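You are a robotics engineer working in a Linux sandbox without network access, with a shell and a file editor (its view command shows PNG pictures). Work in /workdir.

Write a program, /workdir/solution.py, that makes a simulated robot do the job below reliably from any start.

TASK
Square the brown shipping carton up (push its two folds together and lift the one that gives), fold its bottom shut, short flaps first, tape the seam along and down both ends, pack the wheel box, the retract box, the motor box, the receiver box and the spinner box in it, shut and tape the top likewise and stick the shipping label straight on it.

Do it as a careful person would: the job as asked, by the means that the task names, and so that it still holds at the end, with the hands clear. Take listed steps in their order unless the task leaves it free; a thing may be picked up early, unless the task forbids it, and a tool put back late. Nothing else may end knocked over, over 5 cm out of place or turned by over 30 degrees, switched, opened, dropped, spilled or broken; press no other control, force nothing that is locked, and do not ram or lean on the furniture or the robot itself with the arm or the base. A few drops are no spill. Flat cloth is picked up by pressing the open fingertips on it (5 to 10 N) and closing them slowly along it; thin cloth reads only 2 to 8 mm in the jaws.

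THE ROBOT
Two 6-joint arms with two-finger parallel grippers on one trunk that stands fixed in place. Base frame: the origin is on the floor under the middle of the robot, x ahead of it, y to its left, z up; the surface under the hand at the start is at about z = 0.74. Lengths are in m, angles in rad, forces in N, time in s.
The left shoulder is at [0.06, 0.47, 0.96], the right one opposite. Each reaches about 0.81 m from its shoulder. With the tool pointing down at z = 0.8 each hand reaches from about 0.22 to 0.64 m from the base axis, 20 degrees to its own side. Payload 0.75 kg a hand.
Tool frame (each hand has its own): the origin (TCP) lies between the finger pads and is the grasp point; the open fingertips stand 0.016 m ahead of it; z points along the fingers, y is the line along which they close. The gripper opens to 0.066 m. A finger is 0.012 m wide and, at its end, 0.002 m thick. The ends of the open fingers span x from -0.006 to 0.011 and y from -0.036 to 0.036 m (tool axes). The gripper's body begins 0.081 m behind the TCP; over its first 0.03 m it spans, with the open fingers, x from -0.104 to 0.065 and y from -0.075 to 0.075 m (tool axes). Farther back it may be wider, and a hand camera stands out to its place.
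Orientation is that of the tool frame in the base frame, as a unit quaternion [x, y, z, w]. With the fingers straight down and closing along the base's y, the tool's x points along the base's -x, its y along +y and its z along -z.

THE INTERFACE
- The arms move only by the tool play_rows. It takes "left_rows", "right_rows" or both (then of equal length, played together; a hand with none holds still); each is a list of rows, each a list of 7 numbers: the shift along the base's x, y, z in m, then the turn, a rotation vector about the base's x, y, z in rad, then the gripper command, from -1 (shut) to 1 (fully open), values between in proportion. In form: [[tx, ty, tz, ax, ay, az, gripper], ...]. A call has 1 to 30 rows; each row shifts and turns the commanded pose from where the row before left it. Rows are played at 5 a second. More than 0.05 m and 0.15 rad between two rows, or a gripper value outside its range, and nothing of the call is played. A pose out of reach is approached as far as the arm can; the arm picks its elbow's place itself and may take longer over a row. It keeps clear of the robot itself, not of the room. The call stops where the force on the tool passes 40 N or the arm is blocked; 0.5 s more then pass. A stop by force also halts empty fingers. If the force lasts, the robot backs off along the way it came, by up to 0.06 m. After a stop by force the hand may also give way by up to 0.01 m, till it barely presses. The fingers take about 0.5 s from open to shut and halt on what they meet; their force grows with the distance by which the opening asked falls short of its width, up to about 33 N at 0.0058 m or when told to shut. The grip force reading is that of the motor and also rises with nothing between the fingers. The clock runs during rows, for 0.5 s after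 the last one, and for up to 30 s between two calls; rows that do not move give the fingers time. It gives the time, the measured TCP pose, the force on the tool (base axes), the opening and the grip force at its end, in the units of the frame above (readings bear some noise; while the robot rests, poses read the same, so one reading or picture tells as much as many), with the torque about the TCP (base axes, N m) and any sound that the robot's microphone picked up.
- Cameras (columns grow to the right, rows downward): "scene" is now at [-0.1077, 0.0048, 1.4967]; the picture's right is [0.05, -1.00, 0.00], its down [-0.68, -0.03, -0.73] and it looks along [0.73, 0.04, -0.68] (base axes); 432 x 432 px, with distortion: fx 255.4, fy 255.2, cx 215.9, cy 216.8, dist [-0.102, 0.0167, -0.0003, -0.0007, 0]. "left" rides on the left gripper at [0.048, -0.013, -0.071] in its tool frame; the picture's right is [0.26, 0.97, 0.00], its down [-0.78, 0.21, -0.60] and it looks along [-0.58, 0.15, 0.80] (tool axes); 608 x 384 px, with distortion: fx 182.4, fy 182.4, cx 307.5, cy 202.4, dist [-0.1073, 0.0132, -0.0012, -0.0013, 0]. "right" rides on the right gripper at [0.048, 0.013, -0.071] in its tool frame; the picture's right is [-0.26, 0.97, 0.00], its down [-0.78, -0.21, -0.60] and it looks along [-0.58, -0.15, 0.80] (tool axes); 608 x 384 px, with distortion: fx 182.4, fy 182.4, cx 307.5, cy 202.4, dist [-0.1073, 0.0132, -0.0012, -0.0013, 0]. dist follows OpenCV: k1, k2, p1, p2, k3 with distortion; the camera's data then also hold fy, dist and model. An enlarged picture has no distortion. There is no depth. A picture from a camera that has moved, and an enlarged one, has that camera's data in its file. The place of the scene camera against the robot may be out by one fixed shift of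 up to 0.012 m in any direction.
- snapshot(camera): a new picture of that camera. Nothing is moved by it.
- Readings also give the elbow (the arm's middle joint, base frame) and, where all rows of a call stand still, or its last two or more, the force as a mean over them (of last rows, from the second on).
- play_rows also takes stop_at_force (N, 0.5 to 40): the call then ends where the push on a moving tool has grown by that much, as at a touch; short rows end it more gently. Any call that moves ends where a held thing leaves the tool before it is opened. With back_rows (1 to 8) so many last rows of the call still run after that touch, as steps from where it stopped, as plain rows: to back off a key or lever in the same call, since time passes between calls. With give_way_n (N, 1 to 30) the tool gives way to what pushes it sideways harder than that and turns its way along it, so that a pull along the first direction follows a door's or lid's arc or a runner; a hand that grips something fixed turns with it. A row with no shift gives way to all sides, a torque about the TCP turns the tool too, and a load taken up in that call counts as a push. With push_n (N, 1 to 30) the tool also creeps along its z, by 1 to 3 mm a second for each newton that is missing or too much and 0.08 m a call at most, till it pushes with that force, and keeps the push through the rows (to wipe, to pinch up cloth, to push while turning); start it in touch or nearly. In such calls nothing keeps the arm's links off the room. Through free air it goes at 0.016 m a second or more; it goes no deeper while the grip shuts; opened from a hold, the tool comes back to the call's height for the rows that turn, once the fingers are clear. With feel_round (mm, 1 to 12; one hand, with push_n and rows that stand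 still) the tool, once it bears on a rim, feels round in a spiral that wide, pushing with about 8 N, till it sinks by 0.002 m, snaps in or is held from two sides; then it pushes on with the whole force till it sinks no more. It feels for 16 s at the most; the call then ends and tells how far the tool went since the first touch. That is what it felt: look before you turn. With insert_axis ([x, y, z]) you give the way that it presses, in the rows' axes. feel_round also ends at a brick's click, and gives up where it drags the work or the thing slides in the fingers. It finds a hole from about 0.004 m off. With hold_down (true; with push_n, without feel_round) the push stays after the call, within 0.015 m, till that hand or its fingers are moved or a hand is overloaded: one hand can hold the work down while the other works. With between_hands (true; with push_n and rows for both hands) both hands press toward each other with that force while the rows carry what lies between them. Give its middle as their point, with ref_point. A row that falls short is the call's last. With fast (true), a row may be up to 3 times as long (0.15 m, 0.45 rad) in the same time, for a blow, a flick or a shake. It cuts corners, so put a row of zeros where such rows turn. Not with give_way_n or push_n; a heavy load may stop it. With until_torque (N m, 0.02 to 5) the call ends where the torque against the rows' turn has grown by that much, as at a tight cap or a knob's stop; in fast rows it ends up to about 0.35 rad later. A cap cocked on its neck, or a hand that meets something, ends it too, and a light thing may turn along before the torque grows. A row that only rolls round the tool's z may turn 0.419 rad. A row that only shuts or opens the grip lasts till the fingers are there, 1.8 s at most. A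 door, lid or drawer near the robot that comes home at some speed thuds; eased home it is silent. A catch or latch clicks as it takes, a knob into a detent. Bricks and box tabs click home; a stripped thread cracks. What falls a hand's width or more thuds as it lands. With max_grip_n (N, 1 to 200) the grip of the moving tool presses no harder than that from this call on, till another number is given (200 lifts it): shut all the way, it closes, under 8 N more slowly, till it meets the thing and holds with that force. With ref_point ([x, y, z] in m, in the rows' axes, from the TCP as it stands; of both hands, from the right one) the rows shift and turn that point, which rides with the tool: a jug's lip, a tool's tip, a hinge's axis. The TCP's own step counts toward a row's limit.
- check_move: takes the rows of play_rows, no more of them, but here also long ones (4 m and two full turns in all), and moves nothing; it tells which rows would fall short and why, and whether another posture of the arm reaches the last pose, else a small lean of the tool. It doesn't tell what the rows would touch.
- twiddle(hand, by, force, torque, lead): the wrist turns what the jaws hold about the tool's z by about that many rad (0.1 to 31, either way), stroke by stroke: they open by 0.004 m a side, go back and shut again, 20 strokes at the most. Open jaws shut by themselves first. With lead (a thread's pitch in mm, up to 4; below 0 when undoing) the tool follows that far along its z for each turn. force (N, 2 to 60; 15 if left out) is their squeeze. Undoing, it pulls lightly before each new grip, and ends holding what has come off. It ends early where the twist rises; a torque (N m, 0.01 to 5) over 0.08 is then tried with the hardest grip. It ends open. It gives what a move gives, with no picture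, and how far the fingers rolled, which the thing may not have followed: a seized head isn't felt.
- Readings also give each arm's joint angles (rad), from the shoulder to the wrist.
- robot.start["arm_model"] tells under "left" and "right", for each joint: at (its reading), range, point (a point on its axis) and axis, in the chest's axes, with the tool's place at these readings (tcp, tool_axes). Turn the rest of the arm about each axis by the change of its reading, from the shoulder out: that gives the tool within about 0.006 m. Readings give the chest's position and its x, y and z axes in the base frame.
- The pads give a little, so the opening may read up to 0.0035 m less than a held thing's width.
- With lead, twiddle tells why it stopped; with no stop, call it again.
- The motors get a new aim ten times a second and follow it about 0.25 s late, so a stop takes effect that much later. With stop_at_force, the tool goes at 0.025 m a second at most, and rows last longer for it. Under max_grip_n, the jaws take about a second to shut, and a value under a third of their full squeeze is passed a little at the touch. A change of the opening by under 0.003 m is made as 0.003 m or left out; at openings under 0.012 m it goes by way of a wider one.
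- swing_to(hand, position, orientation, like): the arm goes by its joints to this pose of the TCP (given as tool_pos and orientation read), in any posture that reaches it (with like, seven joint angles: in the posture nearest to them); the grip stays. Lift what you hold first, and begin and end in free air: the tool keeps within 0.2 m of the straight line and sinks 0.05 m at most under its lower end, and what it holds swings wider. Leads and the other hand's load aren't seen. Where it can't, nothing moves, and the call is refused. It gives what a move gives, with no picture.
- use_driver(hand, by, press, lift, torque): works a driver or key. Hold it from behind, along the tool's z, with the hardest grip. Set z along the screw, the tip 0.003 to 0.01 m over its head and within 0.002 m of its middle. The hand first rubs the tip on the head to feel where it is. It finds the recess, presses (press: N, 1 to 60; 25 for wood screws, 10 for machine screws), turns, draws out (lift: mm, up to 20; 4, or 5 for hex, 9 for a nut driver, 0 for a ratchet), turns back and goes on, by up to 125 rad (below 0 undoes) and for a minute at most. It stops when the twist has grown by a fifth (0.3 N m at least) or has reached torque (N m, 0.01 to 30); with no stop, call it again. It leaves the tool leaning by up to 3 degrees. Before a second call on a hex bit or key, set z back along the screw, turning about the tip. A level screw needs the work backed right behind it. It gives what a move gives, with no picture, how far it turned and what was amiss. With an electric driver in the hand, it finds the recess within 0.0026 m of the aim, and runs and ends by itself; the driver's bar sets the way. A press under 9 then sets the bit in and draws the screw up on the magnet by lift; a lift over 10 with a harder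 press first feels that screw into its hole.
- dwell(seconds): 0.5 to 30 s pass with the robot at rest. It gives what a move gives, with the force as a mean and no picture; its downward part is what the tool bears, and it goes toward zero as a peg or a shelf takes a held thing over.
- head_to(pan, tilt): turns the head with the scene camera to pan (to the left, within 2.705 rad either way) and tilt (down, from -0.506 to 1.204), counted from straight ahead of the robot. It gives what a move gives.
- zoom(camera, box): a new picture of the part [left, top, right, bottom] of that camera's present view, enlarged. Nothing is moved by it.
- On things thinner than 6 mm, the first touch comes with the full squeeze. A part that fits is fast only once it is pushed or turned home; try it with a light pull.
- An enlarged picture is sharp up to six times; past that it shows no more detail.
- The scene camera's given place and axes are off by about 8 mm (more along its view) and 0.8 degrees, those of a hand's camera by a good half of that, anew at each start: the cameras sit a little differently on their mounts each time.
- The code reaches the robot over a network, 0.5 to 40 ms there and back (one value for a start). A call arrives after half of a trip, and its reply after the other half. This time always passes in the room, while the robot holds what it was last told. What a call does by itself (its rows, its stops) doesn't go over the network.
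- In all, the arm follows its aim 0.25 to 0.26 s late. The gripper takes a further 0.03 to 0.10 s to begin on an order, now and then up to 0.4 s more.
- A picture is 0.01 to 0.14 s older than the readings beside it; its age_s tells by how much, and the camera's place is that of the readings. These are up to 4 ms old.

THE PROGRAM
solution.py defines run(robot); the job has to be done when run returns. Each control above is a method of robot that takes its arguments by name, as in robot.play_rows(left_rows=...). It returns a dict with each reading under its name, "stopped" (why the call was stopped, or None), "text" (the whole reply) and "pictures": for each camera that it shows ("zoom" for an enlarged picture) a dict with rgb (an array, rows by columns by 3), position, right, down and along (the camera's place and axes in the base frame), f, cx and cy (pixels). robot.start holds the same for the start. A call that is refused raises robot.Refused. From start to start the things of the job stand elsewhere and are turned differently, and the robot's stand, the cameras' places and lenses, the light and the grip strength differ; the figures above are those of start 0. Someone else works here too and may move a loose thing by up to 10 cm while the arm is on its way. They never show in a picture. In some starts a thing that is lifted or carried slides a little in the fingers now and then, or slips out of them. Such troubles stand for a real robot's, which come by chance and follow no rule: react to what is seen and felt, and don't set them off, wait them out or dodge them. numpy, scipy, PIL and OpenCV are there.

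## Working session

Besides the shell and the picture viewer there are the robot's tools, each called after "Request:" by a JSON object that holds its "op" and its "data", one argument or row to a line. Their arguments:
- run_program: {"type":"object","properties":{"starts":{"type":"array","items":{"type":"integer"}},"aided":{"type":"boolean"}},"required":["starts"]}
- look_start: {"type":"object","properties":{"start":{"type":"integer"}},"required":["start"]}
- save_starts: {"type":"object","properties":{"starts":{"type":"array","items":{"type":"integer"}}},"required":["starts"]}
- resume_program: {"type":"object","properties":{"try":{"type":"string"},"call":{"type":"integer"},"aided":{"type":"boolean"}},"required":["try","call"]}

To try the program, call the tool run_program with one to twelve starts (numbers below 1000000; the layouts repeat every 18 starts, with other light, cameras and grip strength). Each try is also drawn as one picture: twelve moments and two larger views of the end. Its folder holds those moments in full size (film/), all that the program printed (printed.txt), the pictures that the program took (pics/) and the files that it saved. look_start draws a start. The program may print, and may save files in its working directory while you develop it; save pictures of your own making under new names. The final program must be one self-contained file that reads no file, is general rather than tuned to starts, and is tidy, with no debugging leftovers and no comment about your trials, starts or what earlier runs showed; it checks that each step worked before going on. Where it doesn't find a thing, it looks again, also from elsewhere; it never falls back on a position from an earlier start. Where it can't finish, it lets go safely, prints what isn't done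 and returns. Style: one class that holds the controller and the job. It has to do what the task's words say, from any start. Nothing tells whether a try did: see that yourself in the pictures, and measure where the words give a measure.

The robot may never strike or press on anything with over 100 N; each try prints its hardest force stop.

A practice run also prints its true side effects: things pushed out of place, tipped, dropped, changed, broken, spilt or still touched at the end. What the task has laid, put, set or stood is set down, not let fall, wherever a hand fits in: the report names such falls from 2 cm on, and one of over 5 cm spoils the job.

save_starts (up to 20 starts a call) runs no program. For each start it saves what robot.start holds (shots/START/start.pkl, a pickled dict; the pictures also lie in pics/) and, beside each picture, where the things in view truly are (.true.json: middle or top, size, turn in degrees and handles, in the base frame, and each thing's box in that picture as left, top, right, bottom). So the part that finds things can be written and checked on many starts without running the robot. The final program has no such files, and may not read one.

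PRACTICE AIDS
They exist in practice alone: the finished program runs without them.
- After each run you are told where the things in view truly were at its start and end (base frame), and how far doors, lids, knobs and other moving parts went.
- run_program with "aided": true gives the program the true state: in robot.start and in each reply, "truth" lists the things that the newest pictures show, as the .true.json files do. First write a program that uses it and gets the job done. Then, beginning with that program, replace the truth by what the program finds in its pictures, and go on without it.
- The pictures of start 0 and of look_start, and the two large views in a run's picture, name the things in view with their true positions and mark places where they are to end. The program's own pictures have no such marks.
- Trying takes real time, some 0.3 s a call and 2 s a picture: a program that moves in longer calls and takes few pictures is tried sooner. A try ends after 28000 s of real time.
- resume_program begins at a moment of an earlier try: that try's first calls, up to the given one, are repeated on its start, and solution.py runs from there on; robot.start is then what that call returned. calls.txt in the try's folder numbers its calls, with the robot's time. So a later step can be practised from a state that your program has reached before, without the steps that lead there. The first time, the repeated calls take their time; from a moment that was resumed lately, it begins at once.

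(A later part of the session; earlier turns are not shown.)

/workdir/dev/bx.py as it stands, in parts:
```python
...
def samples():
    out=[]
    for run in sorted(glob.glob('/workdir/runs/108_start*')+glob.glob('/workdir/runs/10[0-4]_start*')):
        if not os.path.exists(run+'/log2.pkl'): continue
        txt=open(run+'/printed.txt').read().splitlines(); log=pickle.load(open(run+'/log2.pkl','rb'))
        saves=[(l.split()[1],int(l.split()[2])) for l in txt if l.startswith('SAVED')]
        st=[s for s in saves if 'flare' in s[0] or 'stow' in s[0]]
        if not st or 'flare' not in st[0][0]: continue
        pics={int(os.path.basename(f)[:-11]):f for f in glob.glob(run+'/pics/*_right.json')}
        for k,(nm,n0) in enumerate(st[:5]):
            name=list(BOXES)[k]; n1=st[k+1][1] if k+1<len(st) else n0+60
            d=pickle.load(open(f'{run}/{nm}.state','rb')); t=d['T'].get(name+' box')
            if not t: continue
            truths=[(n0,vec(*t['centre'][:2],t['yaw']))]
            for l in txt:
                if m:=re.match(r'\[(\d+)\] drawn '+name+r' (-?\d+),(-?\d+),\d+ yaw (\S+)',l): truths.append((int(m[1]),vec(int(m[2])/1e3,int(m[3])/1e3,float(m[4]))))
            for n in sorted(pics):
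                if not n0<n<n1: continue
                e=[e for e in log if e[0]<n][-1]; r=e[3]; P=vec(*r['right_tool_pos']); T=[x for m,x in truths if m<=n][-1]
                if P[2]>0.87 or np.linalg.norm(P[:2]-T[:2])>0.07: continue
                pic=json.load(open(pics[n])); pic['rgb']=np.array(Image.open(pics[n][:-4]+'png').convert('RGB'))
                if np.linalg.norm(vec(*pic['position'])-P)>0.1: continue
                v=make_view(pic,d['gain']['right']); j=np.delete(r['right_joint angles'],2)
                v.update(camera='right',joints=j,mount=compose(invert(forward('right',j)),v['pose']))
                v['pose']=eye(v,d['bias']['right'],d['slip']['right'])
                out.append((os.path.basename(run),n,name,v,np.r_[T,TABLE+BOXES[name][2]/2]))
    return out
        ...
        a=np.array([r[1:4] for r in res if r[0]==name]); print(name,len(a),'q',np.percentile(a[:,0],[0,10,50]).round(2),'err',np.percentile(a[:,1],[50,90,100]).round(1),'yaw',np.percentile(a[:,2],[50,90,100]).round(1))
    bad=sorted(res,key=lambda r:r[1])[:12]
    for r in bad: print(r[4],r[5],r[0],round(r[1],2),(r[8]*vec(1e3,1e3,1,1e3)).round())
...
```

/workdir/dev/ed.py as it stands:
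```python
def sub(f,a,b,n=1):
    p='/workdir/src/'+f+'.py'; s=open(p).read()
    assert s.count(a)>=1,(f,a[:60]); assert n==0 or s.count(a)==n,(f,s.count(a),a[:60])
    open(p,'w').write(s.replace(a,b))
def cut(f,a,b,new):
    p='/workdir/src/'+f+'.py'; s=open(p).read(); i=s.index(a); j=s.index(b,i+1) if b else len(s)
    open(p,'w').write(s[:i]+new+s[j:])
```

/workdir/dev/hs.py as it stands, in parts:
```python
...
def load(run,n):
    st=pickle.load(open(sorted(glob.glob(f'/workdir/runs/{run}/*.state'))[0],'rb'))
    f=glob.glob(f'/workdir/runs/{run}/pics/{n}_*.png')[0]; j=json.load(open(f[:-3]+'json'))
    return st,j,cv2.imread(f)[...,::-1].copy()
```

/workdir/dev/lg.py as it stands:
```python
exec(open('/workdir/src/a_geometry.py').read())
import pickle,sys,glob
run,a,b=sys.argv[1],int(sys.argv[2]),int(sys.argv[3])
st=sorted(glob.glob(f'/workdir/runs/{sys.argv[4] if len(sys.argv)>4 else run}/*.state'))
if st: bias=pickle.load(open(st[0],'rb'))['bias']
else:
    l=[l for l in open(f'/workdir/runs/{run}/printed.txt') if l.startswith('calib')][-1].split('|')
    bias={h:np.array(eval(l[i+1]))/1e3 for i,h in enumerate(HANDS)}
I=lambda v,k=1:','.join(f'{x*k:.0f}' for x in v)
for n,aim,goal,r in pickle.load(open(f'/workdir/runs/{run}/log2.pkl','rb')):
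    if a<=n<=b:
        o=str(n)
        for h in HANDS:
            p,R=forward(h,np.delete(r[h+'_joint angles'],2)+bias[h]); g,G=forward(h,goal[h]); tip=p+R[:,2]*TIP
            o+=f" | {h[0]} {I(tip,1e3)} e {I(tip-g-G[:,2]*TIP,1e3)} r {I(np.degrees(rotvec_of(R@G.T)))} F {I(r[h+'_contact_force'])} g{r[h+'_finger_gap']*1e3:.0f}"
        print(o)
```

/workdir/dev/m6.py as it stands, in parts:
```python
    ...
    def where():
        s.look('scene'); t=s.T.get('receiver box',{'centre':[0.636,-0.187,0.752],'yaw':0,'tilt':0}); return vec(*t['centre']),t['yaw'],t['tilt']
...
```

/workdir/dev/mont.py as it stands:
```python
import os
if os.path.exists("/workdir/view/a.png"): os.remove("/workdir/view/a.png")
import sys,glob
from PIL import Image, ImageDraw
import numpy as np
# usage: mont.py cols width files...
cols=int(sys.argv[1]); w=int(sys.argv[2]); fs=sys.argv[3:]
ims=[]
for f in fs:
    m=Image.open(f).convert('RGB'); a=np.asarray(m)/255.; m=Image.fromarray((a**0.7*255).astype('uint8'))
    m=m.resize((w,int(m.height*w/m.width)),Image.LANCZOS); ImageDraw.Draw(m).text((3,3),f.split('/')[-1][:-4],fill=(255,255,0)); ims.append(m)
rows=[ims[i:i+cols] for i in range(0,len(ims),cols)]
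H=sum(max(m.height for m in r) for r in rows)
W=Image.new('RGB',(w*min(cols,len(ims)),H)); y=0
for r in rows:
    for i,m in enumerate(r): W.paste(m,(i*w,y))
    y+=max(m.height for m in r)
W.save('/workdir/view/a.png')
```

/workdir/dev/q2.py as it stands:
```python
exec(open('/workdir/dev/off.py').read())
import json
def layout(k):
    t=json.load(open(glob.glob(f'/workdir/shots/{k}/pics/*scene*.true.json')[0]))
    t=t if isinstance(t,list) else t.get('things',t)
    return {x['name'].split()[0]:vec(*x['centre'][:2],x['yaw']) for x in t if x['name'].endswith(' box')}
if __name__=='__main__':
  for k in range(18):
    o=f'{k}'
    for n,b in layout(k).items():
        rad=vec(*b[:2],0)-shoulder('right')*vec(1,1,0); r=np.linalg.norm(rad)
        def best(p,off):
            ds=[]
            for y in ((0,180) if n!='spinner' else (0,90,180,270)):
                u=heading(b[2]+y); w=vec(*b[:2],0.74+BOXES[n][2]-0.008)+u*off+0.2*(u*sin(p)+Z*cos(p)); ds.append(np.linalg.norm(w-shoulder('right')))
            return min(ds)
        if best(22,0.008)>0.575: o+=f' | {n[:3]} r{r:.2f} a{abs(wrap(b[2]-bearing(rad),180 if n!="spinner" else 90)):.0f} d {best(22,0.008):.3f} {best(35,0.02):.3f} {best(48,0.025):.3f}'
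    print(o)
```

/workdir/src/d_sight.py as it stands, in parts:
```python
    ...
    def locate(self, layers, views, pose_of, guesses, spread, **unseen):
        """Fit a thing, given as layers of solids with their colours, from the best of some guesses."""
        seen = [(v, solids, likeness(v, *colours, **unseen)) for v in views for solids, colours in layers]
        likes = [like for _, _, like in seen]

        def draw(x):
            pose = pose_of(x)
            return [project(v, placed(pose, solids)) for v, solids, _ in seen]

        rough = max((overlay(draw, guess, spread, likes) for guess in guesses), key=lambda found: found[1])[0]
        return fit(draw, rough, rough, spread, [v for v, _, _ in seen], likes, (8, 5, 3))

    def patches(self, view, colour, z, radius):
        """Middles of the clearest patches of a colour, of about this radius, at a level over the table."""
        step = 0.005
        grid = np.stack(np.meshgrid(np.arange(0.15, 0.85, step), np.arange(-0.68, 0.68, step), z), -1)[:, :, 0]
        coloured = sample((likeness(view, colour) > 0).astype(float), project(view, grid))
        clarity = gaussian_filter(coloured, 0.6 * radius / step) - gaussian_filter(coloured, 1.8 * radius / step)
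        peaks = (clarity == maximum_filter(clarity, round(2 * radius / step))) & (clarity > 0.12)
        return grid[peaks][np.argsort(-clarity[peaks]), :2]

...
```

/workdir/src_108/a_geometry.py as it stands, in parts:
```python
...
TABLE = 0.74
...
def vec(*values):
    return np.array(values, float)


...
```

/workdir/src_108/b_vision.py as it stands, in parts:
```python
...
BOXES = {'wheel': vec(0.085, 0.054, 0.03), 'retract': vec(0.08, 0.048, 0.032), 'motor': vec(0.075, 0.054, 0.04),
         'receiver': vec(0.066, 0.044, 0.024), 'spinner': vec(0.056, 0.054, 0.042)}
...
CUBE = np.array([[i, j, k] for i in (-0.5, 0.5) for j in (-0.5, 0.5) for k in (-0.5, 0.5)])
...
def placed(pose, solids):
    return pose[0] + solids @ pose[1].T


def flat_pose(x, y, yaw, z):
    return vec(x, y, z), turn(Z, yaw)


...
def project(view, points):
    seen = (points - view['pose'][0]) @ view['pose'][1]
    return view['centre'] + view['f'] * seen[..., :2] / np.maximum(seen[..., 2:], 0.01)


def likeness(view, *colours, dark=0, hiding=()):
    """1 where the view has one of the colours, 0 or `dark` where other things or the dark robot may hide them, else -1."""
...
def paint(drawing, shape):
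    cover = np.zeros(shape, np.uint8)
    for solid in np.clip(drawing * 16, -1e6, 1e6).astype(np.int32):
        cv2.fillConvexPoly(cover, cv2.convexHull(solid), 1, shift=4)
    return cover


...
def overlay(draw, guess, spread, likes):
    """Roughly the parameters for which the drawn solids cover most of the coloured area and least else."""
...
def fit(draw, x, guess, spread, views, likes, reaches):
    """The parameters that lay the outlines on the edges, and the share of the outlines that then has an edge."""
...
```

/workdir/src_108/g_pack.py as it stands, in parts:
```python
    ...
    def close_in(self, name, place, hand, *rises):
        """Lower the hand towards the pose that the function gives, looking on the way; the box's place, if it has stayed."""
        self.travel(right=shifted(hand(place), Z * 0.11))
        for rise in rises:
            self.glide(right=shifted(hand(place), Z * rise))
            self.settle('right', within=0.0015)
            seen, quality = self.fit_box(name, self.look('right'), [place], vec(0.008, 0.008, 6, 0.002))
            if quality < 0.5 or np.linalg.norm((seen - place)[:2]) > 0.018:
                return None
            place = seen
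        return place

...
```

```bash
cd /workdir; python3 - <<'P'
s=open('dev/bx.py').read()
a=s.index("            for n in sorted(pics):"); b=s.index("                v=make_view")
s=s[:a]+'''            ent=[e for e in log if n0<e[0]<n1]
            if not ent: continue
            cams=np.array([vec(*e[3]['right_tool_pos'])+Rotation.from_quat(e[3]['right_orientation']).apply([0.048,0.013,-0.071]) for e in ent])
            for m0 in sorted(pics):
                pic=json.load(open(pics[m0])); dd=np.linalg.norm(cams-pic['position'],axis=1)
                if dd.min()>0.0015: continue
                i=min(np.where(dd<dd.min()+0.0004)[0],key=lambda i:abs(ent[i][0]-m0)); n,r=ent[i][0],ent[i][3]; P=vec(*r['right_tool_pos']); T=[x for m,x in truths if m<=n][-1]
                if P[2]>0.87 or np.linalg.norm(P[:2]-T[:2])>0.07: continue
                pic['rgb']=np.array(Image.open(pics[m0][:-4]+'png').convert('RGB'))
'''+s[b:]
open('dev/bx.py','w').write(s)
P
time python3 dev/bx.py
```

```text
wheel 32 q [0.   0.7  0.95] err [  6.    9.9 174.4] yaw [ 0.3  1.2 15.7]
retract 80 q [0.   0.   0.95] err [ 5.2  9.5 83.9] yaw [0.8 2.7 8.1]
motor 60 q [0.2  0.26 0.58] err [ 8.8 25.5 27.4] yaw [ 0.9  9.2 17.2]
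receiver 27 q [0.   0.7  0.91] err [  7.5  50.2 141.6] yaw [ 0.4  1.1 18.8]
spinner 26 q [0.   0.74 1.  ] err [  7.8  32.6 199.4] yaw [0.4 1.1 9.2]
100_start48 492 retract 0.0 [-9. -1. -2.  0.]
100_start48 509 retract 0.0 [-1.  5. -1.  0.]
100_start48 524 retract 0.0 [-2.  1. -2.  0.]
100_start48 542 retract 0.0 [-3. -1.  2.  0.]
100_start48 525 retract 0.0 [ 1. -1.  3.  0.]
100_start48 542 retract 0.0 [7. 5. 1. 0.]
100_start48 526 retract 0.0 [ 2.  3. -2.  0.]
100_start48 524 retract 0.0 [ 1. -1.  3.  0.]
100_start48 542 retract 0.0 [ 4. -2.  4.  0.]
100_start48 526 retract 0.0 [ 1. -3. -1.  0.]
100_start48 524 retract 0.0 [-3.  7. -1.  0.]
100_start48 523 retract 0.0 [ 1. -2. -3.  0.]
real	0m16.598s
user	0m11.232s
sys	0m2.600s
```

View /workdir/view/a.png

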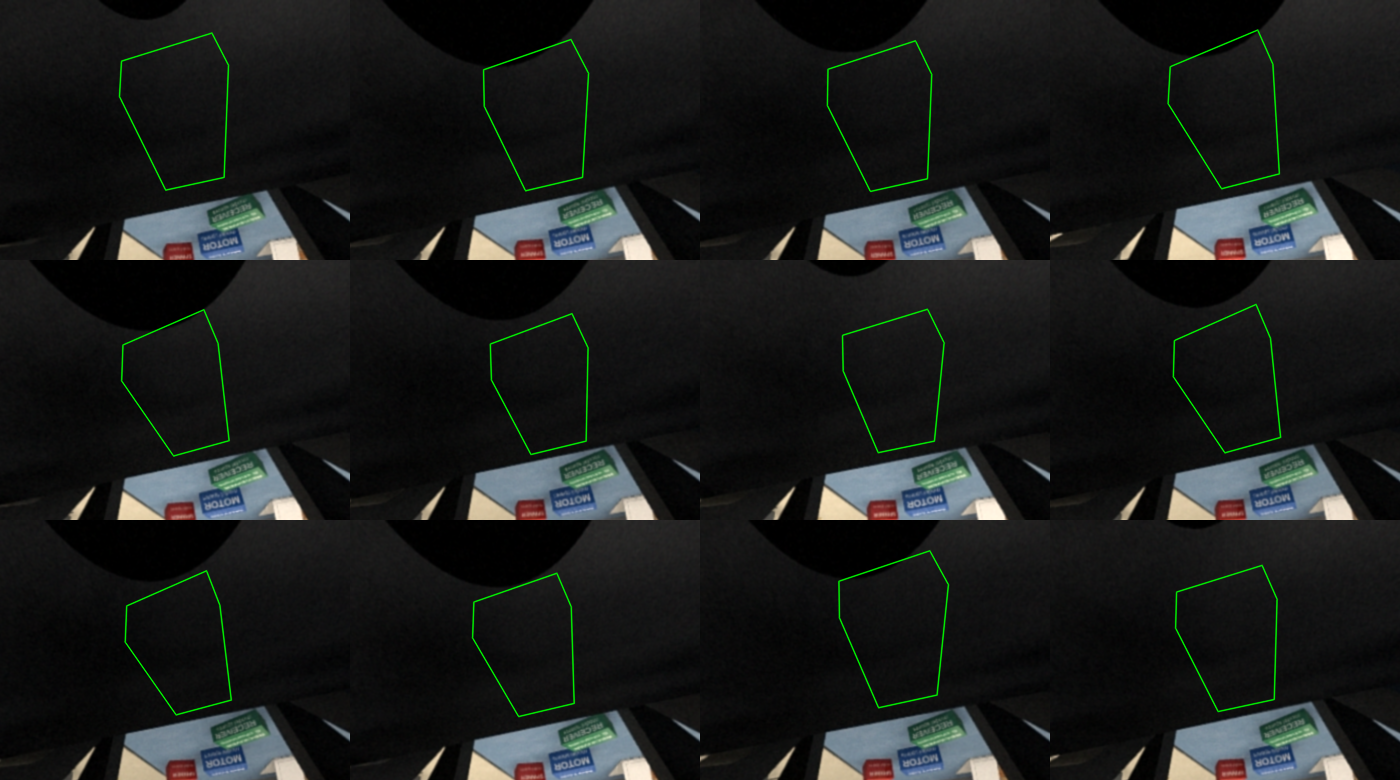

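```bash
cd /workdir; python3 - <<'P'
s=open('dev/bx.py').read()
s=s.replace("                out.append((os.path","                cov=paint([project(v,placed(flat_pose(*T,TABLE+BOXES[name][2]/2),CUBE*BOXES[name]))][0][None],v['rgb'].shape[:2])>0\n                if '100_start48' in run or (likeness(v,name)[cov]>0).mean()<0.25: continue\n                out.append((os.path")
s=s.replace("bad=sorted(res,key=lambda r:r[1])[:12]","bad=sorted([r for i,r in enumerate(res) if r[4]!='108_start71' or r[0]!='motor' or i%10==0],key=lambda r:r[1])[:12]")
open('dev/bx.py','w').write(s)
P
python3 dev/bx.py | head -5; echo B; python3 dev/bx.py "
_o=overlay
def overlay(d,g,sp,likes): return _o(d,g,sp,[np.maximum(l,-0.25) for l in likes])
"
```

```text
wheel 29 q [0.49 0.72 0.96] err [ 6.   9.1 11.6] yaw [0.3 0.7 1.1]
retract 25 q [0.83 0.9  0.97] err [ 6.9 10.  10.6] yaw [0.5 0.8 1.5]
motor 60 q [0.26 0.29 0.56] err [ 9.6 22.4 27.7] yaw [ 0.9  8.2 12.7]
receiver 25 q [0.69 0.8  0.94] err [ 6.1 11.6 55.2] yaw [0.4 1.1 2.7]
spinner 25 q [0.49 0.88 1.  ] err [ 7.7 10.7 54.1] yaw [0.4 0.9 3.1]
B
wheel 29 q [0.61 0.68 0.95] err [ 6.1  9.  10.3] yaw [0.3 0.7 2.2]
retract 25 q [0.58 0.7  0.95] err [ 7.  10.3 10.6] yaw [0.5 1.1 2.3]
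motor 60 q [0.42 0.55 0.59] err [ 3.7  8.6 10.4] yaw [1.  1.6 2. ]
receiver 25 q [0.44 0.63 0.88] err [ 6.4 11.6 55.2] yaw [0.4 1.2 3.7]
spinner 25 q [0.48 0.66 1.  ] err [ 7.7 11.4 54.1] yaw [0.5 1.  1.3]
100_start51 488 receiver 0.44 [-5. -6. -1.  2.]
100_start58 513 spinner 0.48 [ -2. -12.   1.   2.]
100_start52 460 motor 0.51 [ 3. -2. -1.  2.]
100_start53 458 motor 0.55 [ 4. -1.  1. -1.]
100_start53 424 motor 0.55 [ 3. -1.  1. -2.]
108_start70 461 motor 0.55 [-4. -2. -1. -2.]
100_start53 434 motor 0.56 [ 3. -1.  1. -2.]
108_start68 535 receiver 0.56 [-5. -1. -1.  2.]
100_start51 500 receiver 0.56 [-5. -8. -4.  2.]
100_start53 485 motor 0.56 [ 3. -1.  1. -2.]
100_start58 405 motor 0.57 [ -2. -10.  -0.   2.]
100_start53 485 motor 0.57 [ 4. -1.  1. -1.]
```

View /workdir/view/a.png

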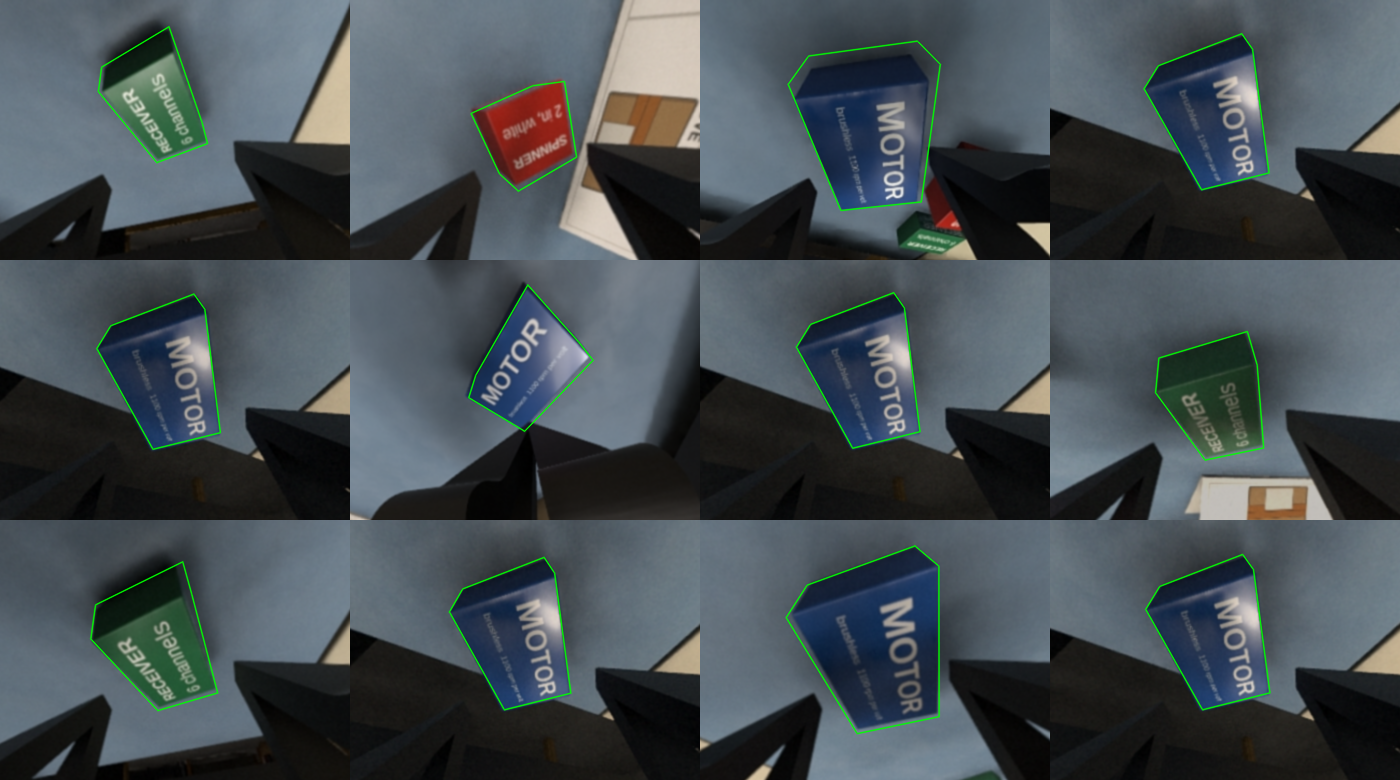

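```bash
cd /workdir; python3 - <<'P'
exec(open('dev/ed.py').read())
cut('d_sight','''        rough = max((overlay(draw, guess, spread, likes) for guess''',"    def patches",'''        def fitted(guesses, worst):
            lenient = [np.maximum(like, worst) for like in likes]
            rough = max((overlay(draw, guess, spread, lenient) for guess in guesses), key=lambda found: found[1])[0]
            return fit(draw, rough, rough, spread, [v for v, _, _ in seen], likes, (8, 5, 3))

        found = fitted(guesses, -1)
        return found if found[1] > 0.75 else max(found, fitted(guesses, -0.25), key=lambda found: found[1])

''')
sub('d_sight','''        """Fit a thing, given as layers of solids with their colours, from the best of some guesses."""''','''        """Fit a thing, given as layers of solids with their colours, from the best of some guesses.

        If it fits badly, it is tried again with less weight on other colours within its outline, which may be glare.
        """''')
sub('g_pack',"            if quality < 0.5 or np.linalg.norm((seen - place)[:2]) > 0.018:","            if quality < 0.43 or np.linalg.norm((seen - place)[:2]) > 0.018:")
P
python3 dev/bx.py | head -12; cat src/h_label.py | head -50
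```

```text
wheel 29 q [0.61 0.73 0.96] err [ 6.   9.  10.3] yaw [0.3 0.7 1.5]
retract 25 q [0.83 0.9  0.97] err [ 6.9 10.  10.6] yaw [0.5 0.8 1.5]
motor 60 q [0.42 0.55 0.6 ] err [3.7 8.6 9.9] yaw [1.  1.7 2. ]
receiver 25 q [0.79 0.82 0.94] err [ 6.1 11.6 55.2] yaw [0.4 1.  2.5]
spinner 25 q [0.71 0.97 1.  ] err [ 7.7 10.9 54.1] yaw [0.4 0.8 1.1]
100_start53 424 motor 0.55 [ 3. -1.  1. -2.]
108_start70 461 motor 0.55 [-4. -2. -1. -2.]
100_start53 434 motor 0.56 [ 3. -1.  1. -2.]
100_start53 458 motor 0.56 [ 3. -1.  1. -2.]
100_start53 485 motor 0.56 [ 3. -1.  1. -2.]
100_start53 485 motor 0.57 [ 4. -1.  1. -1.]
100_start53 448 motor 0.58 [ 4. -1.  1. -1.]

    # The label

    def fit_label(self, view, guesses, spread):
        return self.locate([(CUBE[None] * LABEL, ['label'])], [whitened(view)], lambda x: flat_pose(*x), guesses, spread, dark=-1)

    def label_on_feeder(self, camera):
        """The label's pose on its feeder, x away from the robot; None if it is not seen there."""
        for x, y in self.patches(self.look(camera), 'label', LABEL_LEVEL, 0.045)[:6]:
            if np.linalg.norm(vec(x, y) - shoulder('left')[:2]) < 0.7:
                guesses = [vec(x, y, yaw, LABEL_LEVEL) for yaw in (-30, 0, 30)]
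                view = self.look(camera, vec(x, y, LABEL_LEVEL), 0.22)
                place, quality = self.fit_label(view, guesses, vec(0.015, 0.015, 12, 0.0001))
                if quality > 0.65:
                    return flat_pose(*place[:2], wrap(place[2], 180), place[3])
        return None

    def find_label(self):
        if lay := self.label_on_feeder('scene') or self.label_on_feeder('left'):
            return lay
        raise RuntimeError('the label is not found')

    def take_label(self):
        """Pinch the end of the label that stands out from the feeder and draw it off, the wrist clear of the trunk."""
        def hand(back, rise=0.0):
            p, R = compose(lay, LABEL_GRASP)
            return tip_at(p + R @ Z * TIP - R @ Z * back + Z * rise, turn(R @ X, np.interp(p[0], [0.42, 0.48], [23, 12])) @ R)

        if not self.near(*TAPE_PLACE, 0.045):
            self.bring_to_tape_place()
        lay = self.find_label()
        self.jaws['left'] = -0.2
        for _ in range(4):
            self.travel(left=hand(0.035, 0.12))
            last, lay = lay, self.find_label()
            if np.linalg.norm(lay[0] - last[0]) < 0.02:
                break
        self.glide(left=hand(0.035))
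        self.settle('left')
        self.glide(0.01, left=hand(0))
        self.settle('left')
        self.grip(5, left=-1)
        self.label = 'held'
        away = -lay[1] @ X * np.clip(lay[0][0] - 0.415, 0.035, 0.1)
        self.glide(0.01, left=[shifted(hand(0), away * share + Z * rise) for share, rise in ((1, 0.005), (1.1, 0.04), (1.1, 0.09))])
        self.rise(1.0, 'left')

    def label_pose(self, grasp, arc, slope, rise=0.0, back=0.0):
        """The left hand's pose for the label, taut and `arc` degrees up from its far edge's place on the left flap."""
        c, d, W = self.axes()
```

```bash
cd /workdir; sed -i 's/quality < 0.43 or/quality < 0.4 or/' src/g_pack.py; awk '/SAVED 13flare/{f=1} f' runs/108_start64/printed.txt | cut -c1-190 | head -12; cat runs/109_start64/printed.txt | cut -c1-200 | head -30; ls runs/109_start64/ | tr '\n' ' '; python3 dev/lg.py 108_start64 360 385 | cut -d'|' -f1,3
```

```text
     wheel box {'centre': [0.494, -0.226, 0.771], 'yaw': -149.0, 'tilt': 23}
     wheel box {'centre': [0.497, -0.225, 0.868], 'yaw': -149.0, 'tilt': 23}
     wheel box {'centre': [0.497, -0.224, 0.975], 'yaw': -149.0, 'tilt': 23}
     wheel box {'centre': [0.399, -0.321, 0.984], 'yaw': -149.0, 'tilt': 22}
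                                                                                                                                                                                                        
a0.pkl a0.png a1.pkl a1.png a2.pkl a2.png a3.pkl a3.png b0.pkl b0.png b1.pkl b1.png b2.pkl b2.png calls.txt film film.png log2.pkl pics printed.txt solution.py 360 | r 494,-224,811 e 0,1,1 r 0,-0,-0 F 3,2,-6 g66
362 | r 496,-223,786 e -0,2,3 r 0,-0,0 F -6,-3,3 g66
363 | r 497,-224,783 e 0,0,-0 r -0,-0,-0 F -6,-3,2 g66
365 | r 497,-224,778 e -1,0,-1 r 0,0,0 F -2,-1,3 g66
366 | r 497,-226,778 e -0,-1,-1 r 0,0,-1 F -3,-1,-1 g66
367 | r 497,-225,778 e -0,-0,-1 r -0,0,0 F -2,-1,-0 g66
368 | r 496,-222,748 e -1,2,1 r 0,0,1 F -1,-1,4 g66
369 | r 497,-223,747 e 0,1,1 r 0,-0,0 F -1,-1,5 g52
370 | r 494,-227,978 e -3,-3,-9 r 0,1,0 F 2,1,-4 g52
371 | r 371,50,981 e 5,-5,-11 r -1,1,-0 F -5,-12,-4 g52
374 | r 371,51,982 e 6,-5,-10 r -1,1,-0 F -5,-11,-3 g52
375 | r 360,43,1032 e 1,1,-14 r -1,1,0 F 2,2,-5 g52
376 | r 495,-230,850 e -2,-5,-7 r 0,1,-0 F 9,6,-4 g52
377 | r 514,-215,778 e 16,9,31 r 3,-4,0 F -1,0,28 g52
378 | r 495,-226,744 e -3,-2,-3 r 0,1,1 F 2,0,6 g66
379 | r 494,-228,859 e -3,-3,-6 r 0,1,0 F 0,-1,-3 g66
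380 | r 330,-381,1045 e 0,-1,1 r 0,2,-0 F 4,2,1 g66
381 | r 329,-381,1045 e -1,-1,1 r 0,2,-0 F 6,2,0 g66
```

```bash
cd /workdir; grep -n 'flare' runs/108_start64/printed.txt | head -2; awk '/SAVED ..flare/{f=1} f' runs/108_start64/printed.txt | cut -c1-190 | head -12; python3 dev/mont.py 4 360 runs/109_start64/a[0-3].png runs/109_start64/b[0-2].png; grep -n 'exec(x' -B8 runs/109_start64/solution.py | grep 'T=' | cut -c1-900
```

```text
57:SAVED 14flare 321 t 413
SAVED 14flare 321 t 413
   f42 retract scene q0.37 err -64,-420 -11 z -0
   f43 retract scene q0.37 err -64,-420 -11 z -0
   draw wheel 460,-245,31,754 by 43,25,0
[341] drawn wheel 504,-220,755 yaw -149.0 tilt 0 | s,w -83,-299 age 0 g 0 hand 510,-217,787 e 1,-0,-1 T 9,0,-10,-20,-3,20
   f50 retract scene q0.34 err -64,-423 -10 z 0
   f51 retract scene q0.35 err -64,-423 -10 z 0
   f53 motor scene q0.74 err 0,-2 -0 z -0
   [373] f59 see1 q0.53 371,60,41,89 u -17,-1,-15,3: ktf=-16 fbf=90 ftf=-7 lw=92 rbf=90 true 322,158,798 yaw 37
Trouble: the carton is not seen in the shape that it should have.
   [387] f67 see3 q0.81 322,152,38,89 u -12,-2,-14,2: ktf=-16 ftf=-13 lw=92 in 323,153,748 yaw 37
   f68 wheel scene q0.48 err 25,-11 36 z -27
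1966-    T={64: ('108_start64', '14flare', 369, "\nfor k,z in enumerate((0.8,0.9,1.008)):\n    s.rise(z,'right'); s.peek(s.pose('right')[0],0.25,f'a{k}'); s.thing('wheel box') if not DRY else 0; s.peek(None,None,f'b{k}','right')\ns.travel(right=shifted(s.target('right'),vec(-0.1,-0.1,0))); s.peek(s.pose('right')[0],0.25,'a3'); s.thing('wheel box') if not DRY else 0"), 61: ('108_start61', '10hold', 247, "s.peek(s.pose('left')[0]-Z*0.1,0.5,'a0'); s.peek(None,None,'a1','right'); s.peek(None,None,'a2','left'); s.thing('red tape gun'); s.show()")}
```

View /workdir/view/a.png

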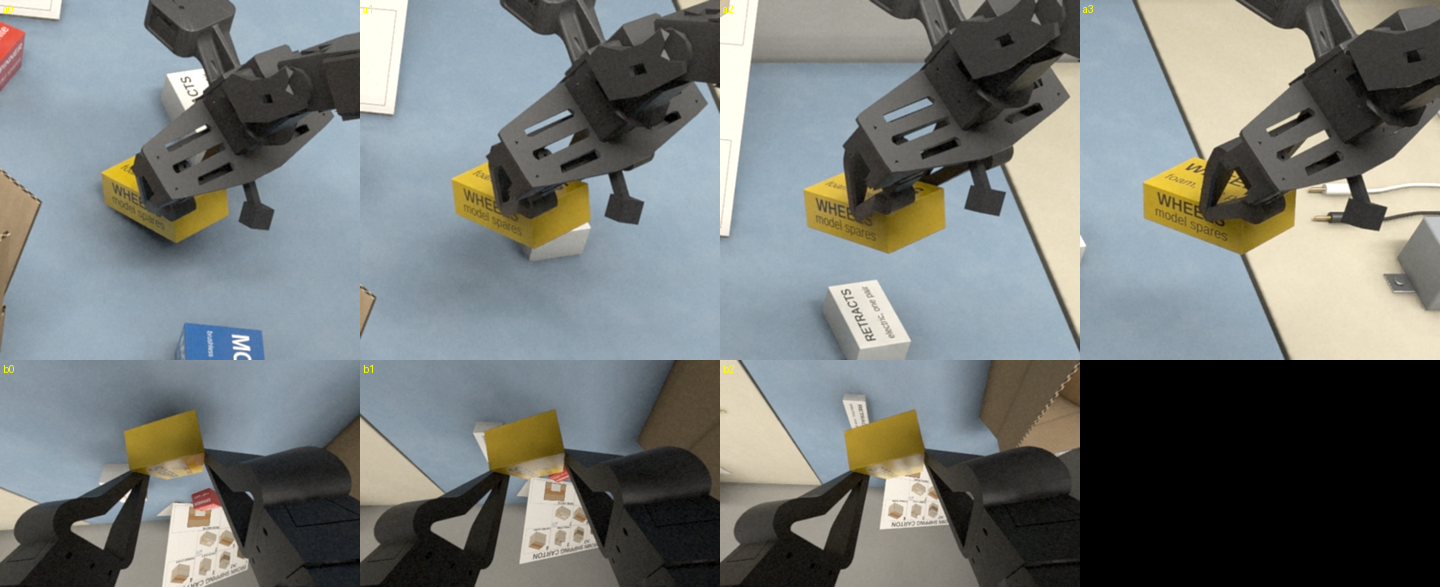

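```bash
cd /workdir; for f in runs/09[0-9]_start*/printed.txt runs/10[0-8]_start*/printed.txt; do n=$(grep -c 'SAVED ..tape' $f); b=$(grep -c 'SAVED ..stow' $f); echo $n $b; done | awk '{a+=$1;b+=$2} END{print "tapings",a,"boxes",b}'; grep -h 'Trouble' runs/09[0-9]_start*/printed.txt runs/10[0-8]_start*/printed.txt | sed 's/row [0-9]*//; s/(the readings.*//; s/\[.*\]//' | cut -c1-110 | sort | uniq -c | sort -rn | head -40; grep -l 'thud' runs/09[0-9]_start*/printed.txt runs/10[0-8]_start*/printed.txt; awk '/SAVED 2.hold/{f=1} f' runs/108_start63/printed.txt | cut -c1-220 | head -12; awk '/SAVED 10hold/{f=1} f' runs/108_start61/printed.txt | cut -c1-220 | head -12
```

```text
tapings 54 boxes 138
     15 Trouble: a move was cut short (stopped in  (left hand): the force on the tool passed its limit at 40 N 
     13 Trouble: the right hand cannot reach .
     10 Trouble: the label is not found.
      9 Trouble: the tape does not take hold on the near wall.
      7 Trouble: the carton is not seen in the shape that it should have.
      6 Trouble: the wheel box is not found.
      5 Trouble: a move was cut short (stopped in  (right hand): the force on the tool passed its limit at 40 N 
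      4 Trouble: the roller does not get down the far wall.
      4 Trouble: the retract box cannot be taken.
      4 Trouble: the motor box cannot be taken.
      4 Trouble: the left hand cannot reach .
      4 Trouble: a move was cut short (out of reach).
      3 Trouble: the tape gun is not found.
      2 Trouble: the receiver box is not found.
      2 Trouble: a move was cut short (stopped in  (right hand): the held thing left the tool; the commanded pose is n
      2 Trouble: a move was cut short (stopped in  (right hand): the force on the tool passed its limit at 46 N 
      2 Trouble: a move was cut short (stopped in  (right hand): the arm was blocked; the commanded pose is now the me
      1 Trouble: a move was cut short (stopped in  (right hand): the force on the tool passed its limit at 55 N 
      1 Trouble: a move was cut short (stopped in  (right hand): the force on the tool passed its limit at 48 N 
      1 Trouble: a move was cut short (stopped in  (right hand): the force on the tool passed its limit at 43 N 
      1 Trouble: a move was cut short (stopped in  (left hand): the held thing left the tool; the commanded pose is no
      1 Trouble: a move was cut short (stopped in  (left hand): the force on the tool passed its limit at 42 N 
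runs/094_start38/printed.txt
runs/094_start42/printed.txt
SAVED 21hold 727 t 769
  <752 play_rows> stopped in row 4 (left hand): the held thing left the tool; the commanded pose is now the measured one
Trouble: a move was cut short (stopped in row 4 (left hand): the held thing left the tool; the commanded pose is now the measured one).
Trouble: the left hand cannot reach [ 0.417 -0.191  0.869].
Trouble: the left hand cannot reach [ 0.417 -0.191  0.869].
Trouble: the left hand cannot reach [ 0.417 -0.191  0.869].
GAVE UP
_home),
                                       ~~~~~~~~~~~~~^^^^^^^^^^^^^^
  File "solution.py", line 1219, in grip_gun
    self.travel(left=hand(0.1))
    ~~~~~~~~~~~^^^^^^^^^^^^^^^^
SAVED 10hold 184 t 220
  <205 play_rows> heard: rip
  <208 play_rows> heard: rip
  <215 play_rows> heard: rip
  <222 play_rows> heard: rip
  <223 play_rows> heard: rip
  <224 play_rows> heard: rip, rip
  <225 play_rows> heard: rip, rip
  <226 play_rows> heard: rip
  <229 play_rows> heard: rip
  <244 play_rows> heard: snap
  <248 play_rows> stopped in row 6 (left hand): the force on the tool passed its limit at 40 N (the readings are from after the stop); the commanded pose is now the measured one
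```

```bash
cd /workdir; python3 dev/lg.py 108_start63 728 753 | cut -d'|' -f1,2; awk '/SAVED 21hold/{f=1} f' runs/108_start63/printed.txt | head -3; ls runs/108_start63/fit*.jpg | tail -22 | head -12 | tr '\n' ' '; python3 dev/lg.py 108_start61 229 252 | cut -d'|' -f1,2;
```

```text
728 | l 331,382,1049 e 1,2,5 r -0,1,0 F 7,-1,4 g66 
731 | l 433,306,856 e -2,4,3 r 1,1,1 F 2,-1,2 g56 
733 | l 431,306,802 e -3,4,4 r 1,1,1 F 2,-0,2 g56 
734 | l 430,304,795 e -3,2,-3 r -1,1,3 F 0,-1,3 g56 
735 | l 430,303,796 e -3,2,-2 r -1,1,2 F 4,-2,-5 g56 
736 | l 430,304,796 e -3,3,-2 r -1,1,2 F -1,-1,-2 g56 
737 | l 431,305,797 e -2,4,-1 r -1,1,3 F 1,-1,-2 g56 
738 | l 429,304,750 e -4,2,-3 r -2,1,3 F -3,2,4 g56 
739 | l 433,303,753 e -1,2,-0 r -1,0,2 F -2,3,-2 g56 
740 | l 433,303,753 e -1,2,-0 r -0,0,1 F 1,-1,-4 g56 
741 | l 433,303,753 e -0,2,-0 r -0,0,1 F -0,-1,-3 g56 
742 | l 433,303,753 e -0,2,-0 r -0,0,1 F 0,-1,-2 g56 
743 | l 432,302,753 e -1,1,-0 r -0,0,1 F 0,1,-1 g22 
744 | l 291,307,1067 e -3,3,4 r 2,1,-1 F 2,0,-8 g22 
745 | l 385,315,1095 e -1,0,1 r -1,1,-1 F 9,2,-3 g22 
747 | l 165,-93,984 e -1,2,-4 r 1,1,-0 F 1,12,-5 g22 
748 | l 168,-95,988 e 2,-1,-0 r -0,0,-0 F -0,-2,-4 g22 
749 | l 165,-96,988 e -1,-1,0 r -0,-0,-0 F -0,-7,-4 g22 
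750 | l 182,-85,982 e 8,3,-5 r 2,-1,1 F -2,-15,-6 g22 
751 | l 193,-75,982 e 8,4,-5 r 2,-1,1 F -4,-16,-5 g23 
752 | l 226,-56,1015 e 26,9,5 r 3,-3,1 F 1,-3,1 g0 
753 | l 225,-57,1015 e -1,-1,0 r -0,0,-0 F -0,-2,1 g0 
SAVED 21hold 727 t 769
  <752 play_rows> stopped in row 4 (left hand): the held thing left the tool; the commanded pose is now the measured one
Trouble: a move was cut short (stopped in row 4 (left hand): the held thing left the tool; the commanded pose is now the measured one).
runs/108_start63/fit110.jpg runs/108_start63/fit111.jpg runs/108_start63/fit112.jpg runs/108_start63/fit113.jpg runs/108_start63/fit114.jpg runs/108_start63/fit115.jpg runs/108_start63/fit116.jpg runs/108_start63/fit117.jpg runs/108_start63/fit118.jpg runs/108_start63/fit119.jpg runs/108_start63/fit120.jpg runs/108_start63/fit121.jpg 229 | l 606,253,1003 e -5,-4,-4 r -0,1,-1 F -6,2,-3 g22 
230 | l 604,254,992 e -1,2,-13 r -0,2,-0 F 20,3,-6 g22 
231 | l 603,254,985 e -3,1,-3 r -1,1,-1 F 4,4,-2 g22 
232 | l 602,254,978 e -1,3,-5 r -1,1,-0 F 14,5,-5 g22 
233 | l 601,254,975 e -1,3,1 r -0,0,-0 F 5,4,-2 g22 
234 | l 585,236,999 e -3,-2,-12 r -1,2,-1 F 16,-0,-6 g22 
235 | l 576,226,1015 e -2,-3,-12 r -1,2,-1 F 15,-1,-6 g23 
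236 | l 564,214,1029 e -3,-5,-12 r -1,2,-1 F 14,-2,-5 g23 
237 | l 551,204,1041 e -3,-3,-12 r -0,2,-1 F 15,-2,-5 g22 
238 | l 540,195,1055 e -0,-1,-8 r -1,2,-0 F 13,-2,-2 g22 
239 | l 526,184,1066 e 1,1,-6 r -0,1,-0 F 12,-1,-2 g22 
240 | l 515,175,1075 e 4,5,-4 r -0,0,-0 F 12,-2,-0 g22 
241 | l 501,163,1083 e 6,6,0 r -0,-0,-0 F 12,-1,2 g22 
242 | l 486,146,1088 e 6,3,3 r -0,-1,-1 F 11,-2,2 g22 
243 | l 592,244,1038 e -2,2,-8 r -0,1,-0 F -12,0,-6 g22 
244 | l 370,275,1161 e -2,0,2 r -0,0,-1 F 6,-2,-1 g22 
245 | l 370,275,1160 e -2,1,1 r -0,1,-1 F 6,-2,-0 g22 
246 | l 369,275,1159 e -3,1,1 r -0,1,-1 F 5,-1,-1 g22 
247 | l 293,298,1063 e -2,-1,1 r 2,2,-1 F -4,2,-6 g22 
248 | l 335,301,999 e -48,1,234 r 2,65,1 F -1,0,-3 g26 
249 | l 335,301,1000 e -0,0,1 r 0,0,-0 F -1,1,-4 g24 
250 | l 336,300,1048 e 0,-1,9 r -1,-0,-0 F 1,0,-4 g0 
251 | l 336,300,1048 e 1,-1,9 r -1,-0,-0 F 0,-1,-3 g0 
252 | l 364,286,1140 e 2,-2,5 r -0,-0,-0 F -8,3,-6 g0 
```

```bash
cd /workdir; cat runs/110_start61/printed.txt | cut -c1-200 | head -5; ls runs/108_start61/film; python3 dev/mont.py 3 500 runs/110_start61/a0.png runs/110_start61/a1.png runs/110_start61/a2.png;  awk '/SAVED 10hold/{f=1} f' runs/108_start61/printed.txt | cut -c1-170 | sed -n '13,20p'; grep -B3 -A6 'passed its limit' runs/108_start68/printed.txt | cut -c1-170 | head -24
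```

```text
     red tape gun {'centre': [0.316, 0.319, 1.013], 'yaw': 0.0, 'tilt': 82}
[187]  | l p 301,298,1077 e -2,-1,1 r 2,2,-1 g 22 | r p 329,-381,1064 e -1,-1,4 r -0,2,0 g 66
                                                                                                                                                                                                        
00_0s.png
01_26s.png
02_37s.png
03_59s.png
04_85s.png
05_120s.png
06_148s.png
07_186s.png
08_221s.png
09_281s.png
10_326s.png
11_336s.png
Trouble: a move was cut short (stopped in row 6 (left hand): the force on the tool passed its limit at 40 N (the readings are from after the stop); the commanded pose is 
Trouble: the tape gun is not found.
Trouble: the tape gun is not found.
Trouble: the tape gun is not found.
GAVE UP
k in its place')
                ^^^^^^^^^^^^^^^^^^^^^^^^^^^^^^^^^^^^^^^^^^^^^^^^^^^^^^^^^^^^^^^^^^^^^^^^^^^^^^^^^^^^^^^
  File "solution.py", line 794, in insist
  <230 play_rows> heard: rip
  <232 play_rows> heard: rip
  <245 play_rows> heard: snap
  <249 play_rows> stopped in row 10 (left hand): the force on the tool passed its limit at 40 N (the readings are from after the stop); the commanded pose is now the meas
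Trouble: a move was cut short (stopped in row 10 (left hand): the force on the tool passed its limit at 40 N (the readings are from after the stop); the commanded pose is
   [270] f38 see3 q0.94 388,63,45,92 u 90,87,88,89: kbf=90 fbf=90 lbf=91 lw=92 in 381,58,921 yaw 44
   tape far ############..... ok [True]
   tape near ############..... ok [True]
   [276] f39 see1 q0.99 389,63,45,92 u 90,87,88,89: kbf=90 fbf=90 lbf=91 lw=92 rbf=90 true 383,60,876 yaw 44
   [305] f43 see3 q0.97 370,18,125,87 u 1,-1,2,2: lbf=91 lw=92 true 368,15,792 yaw 119
SAVED 11roll 305 t 400
```

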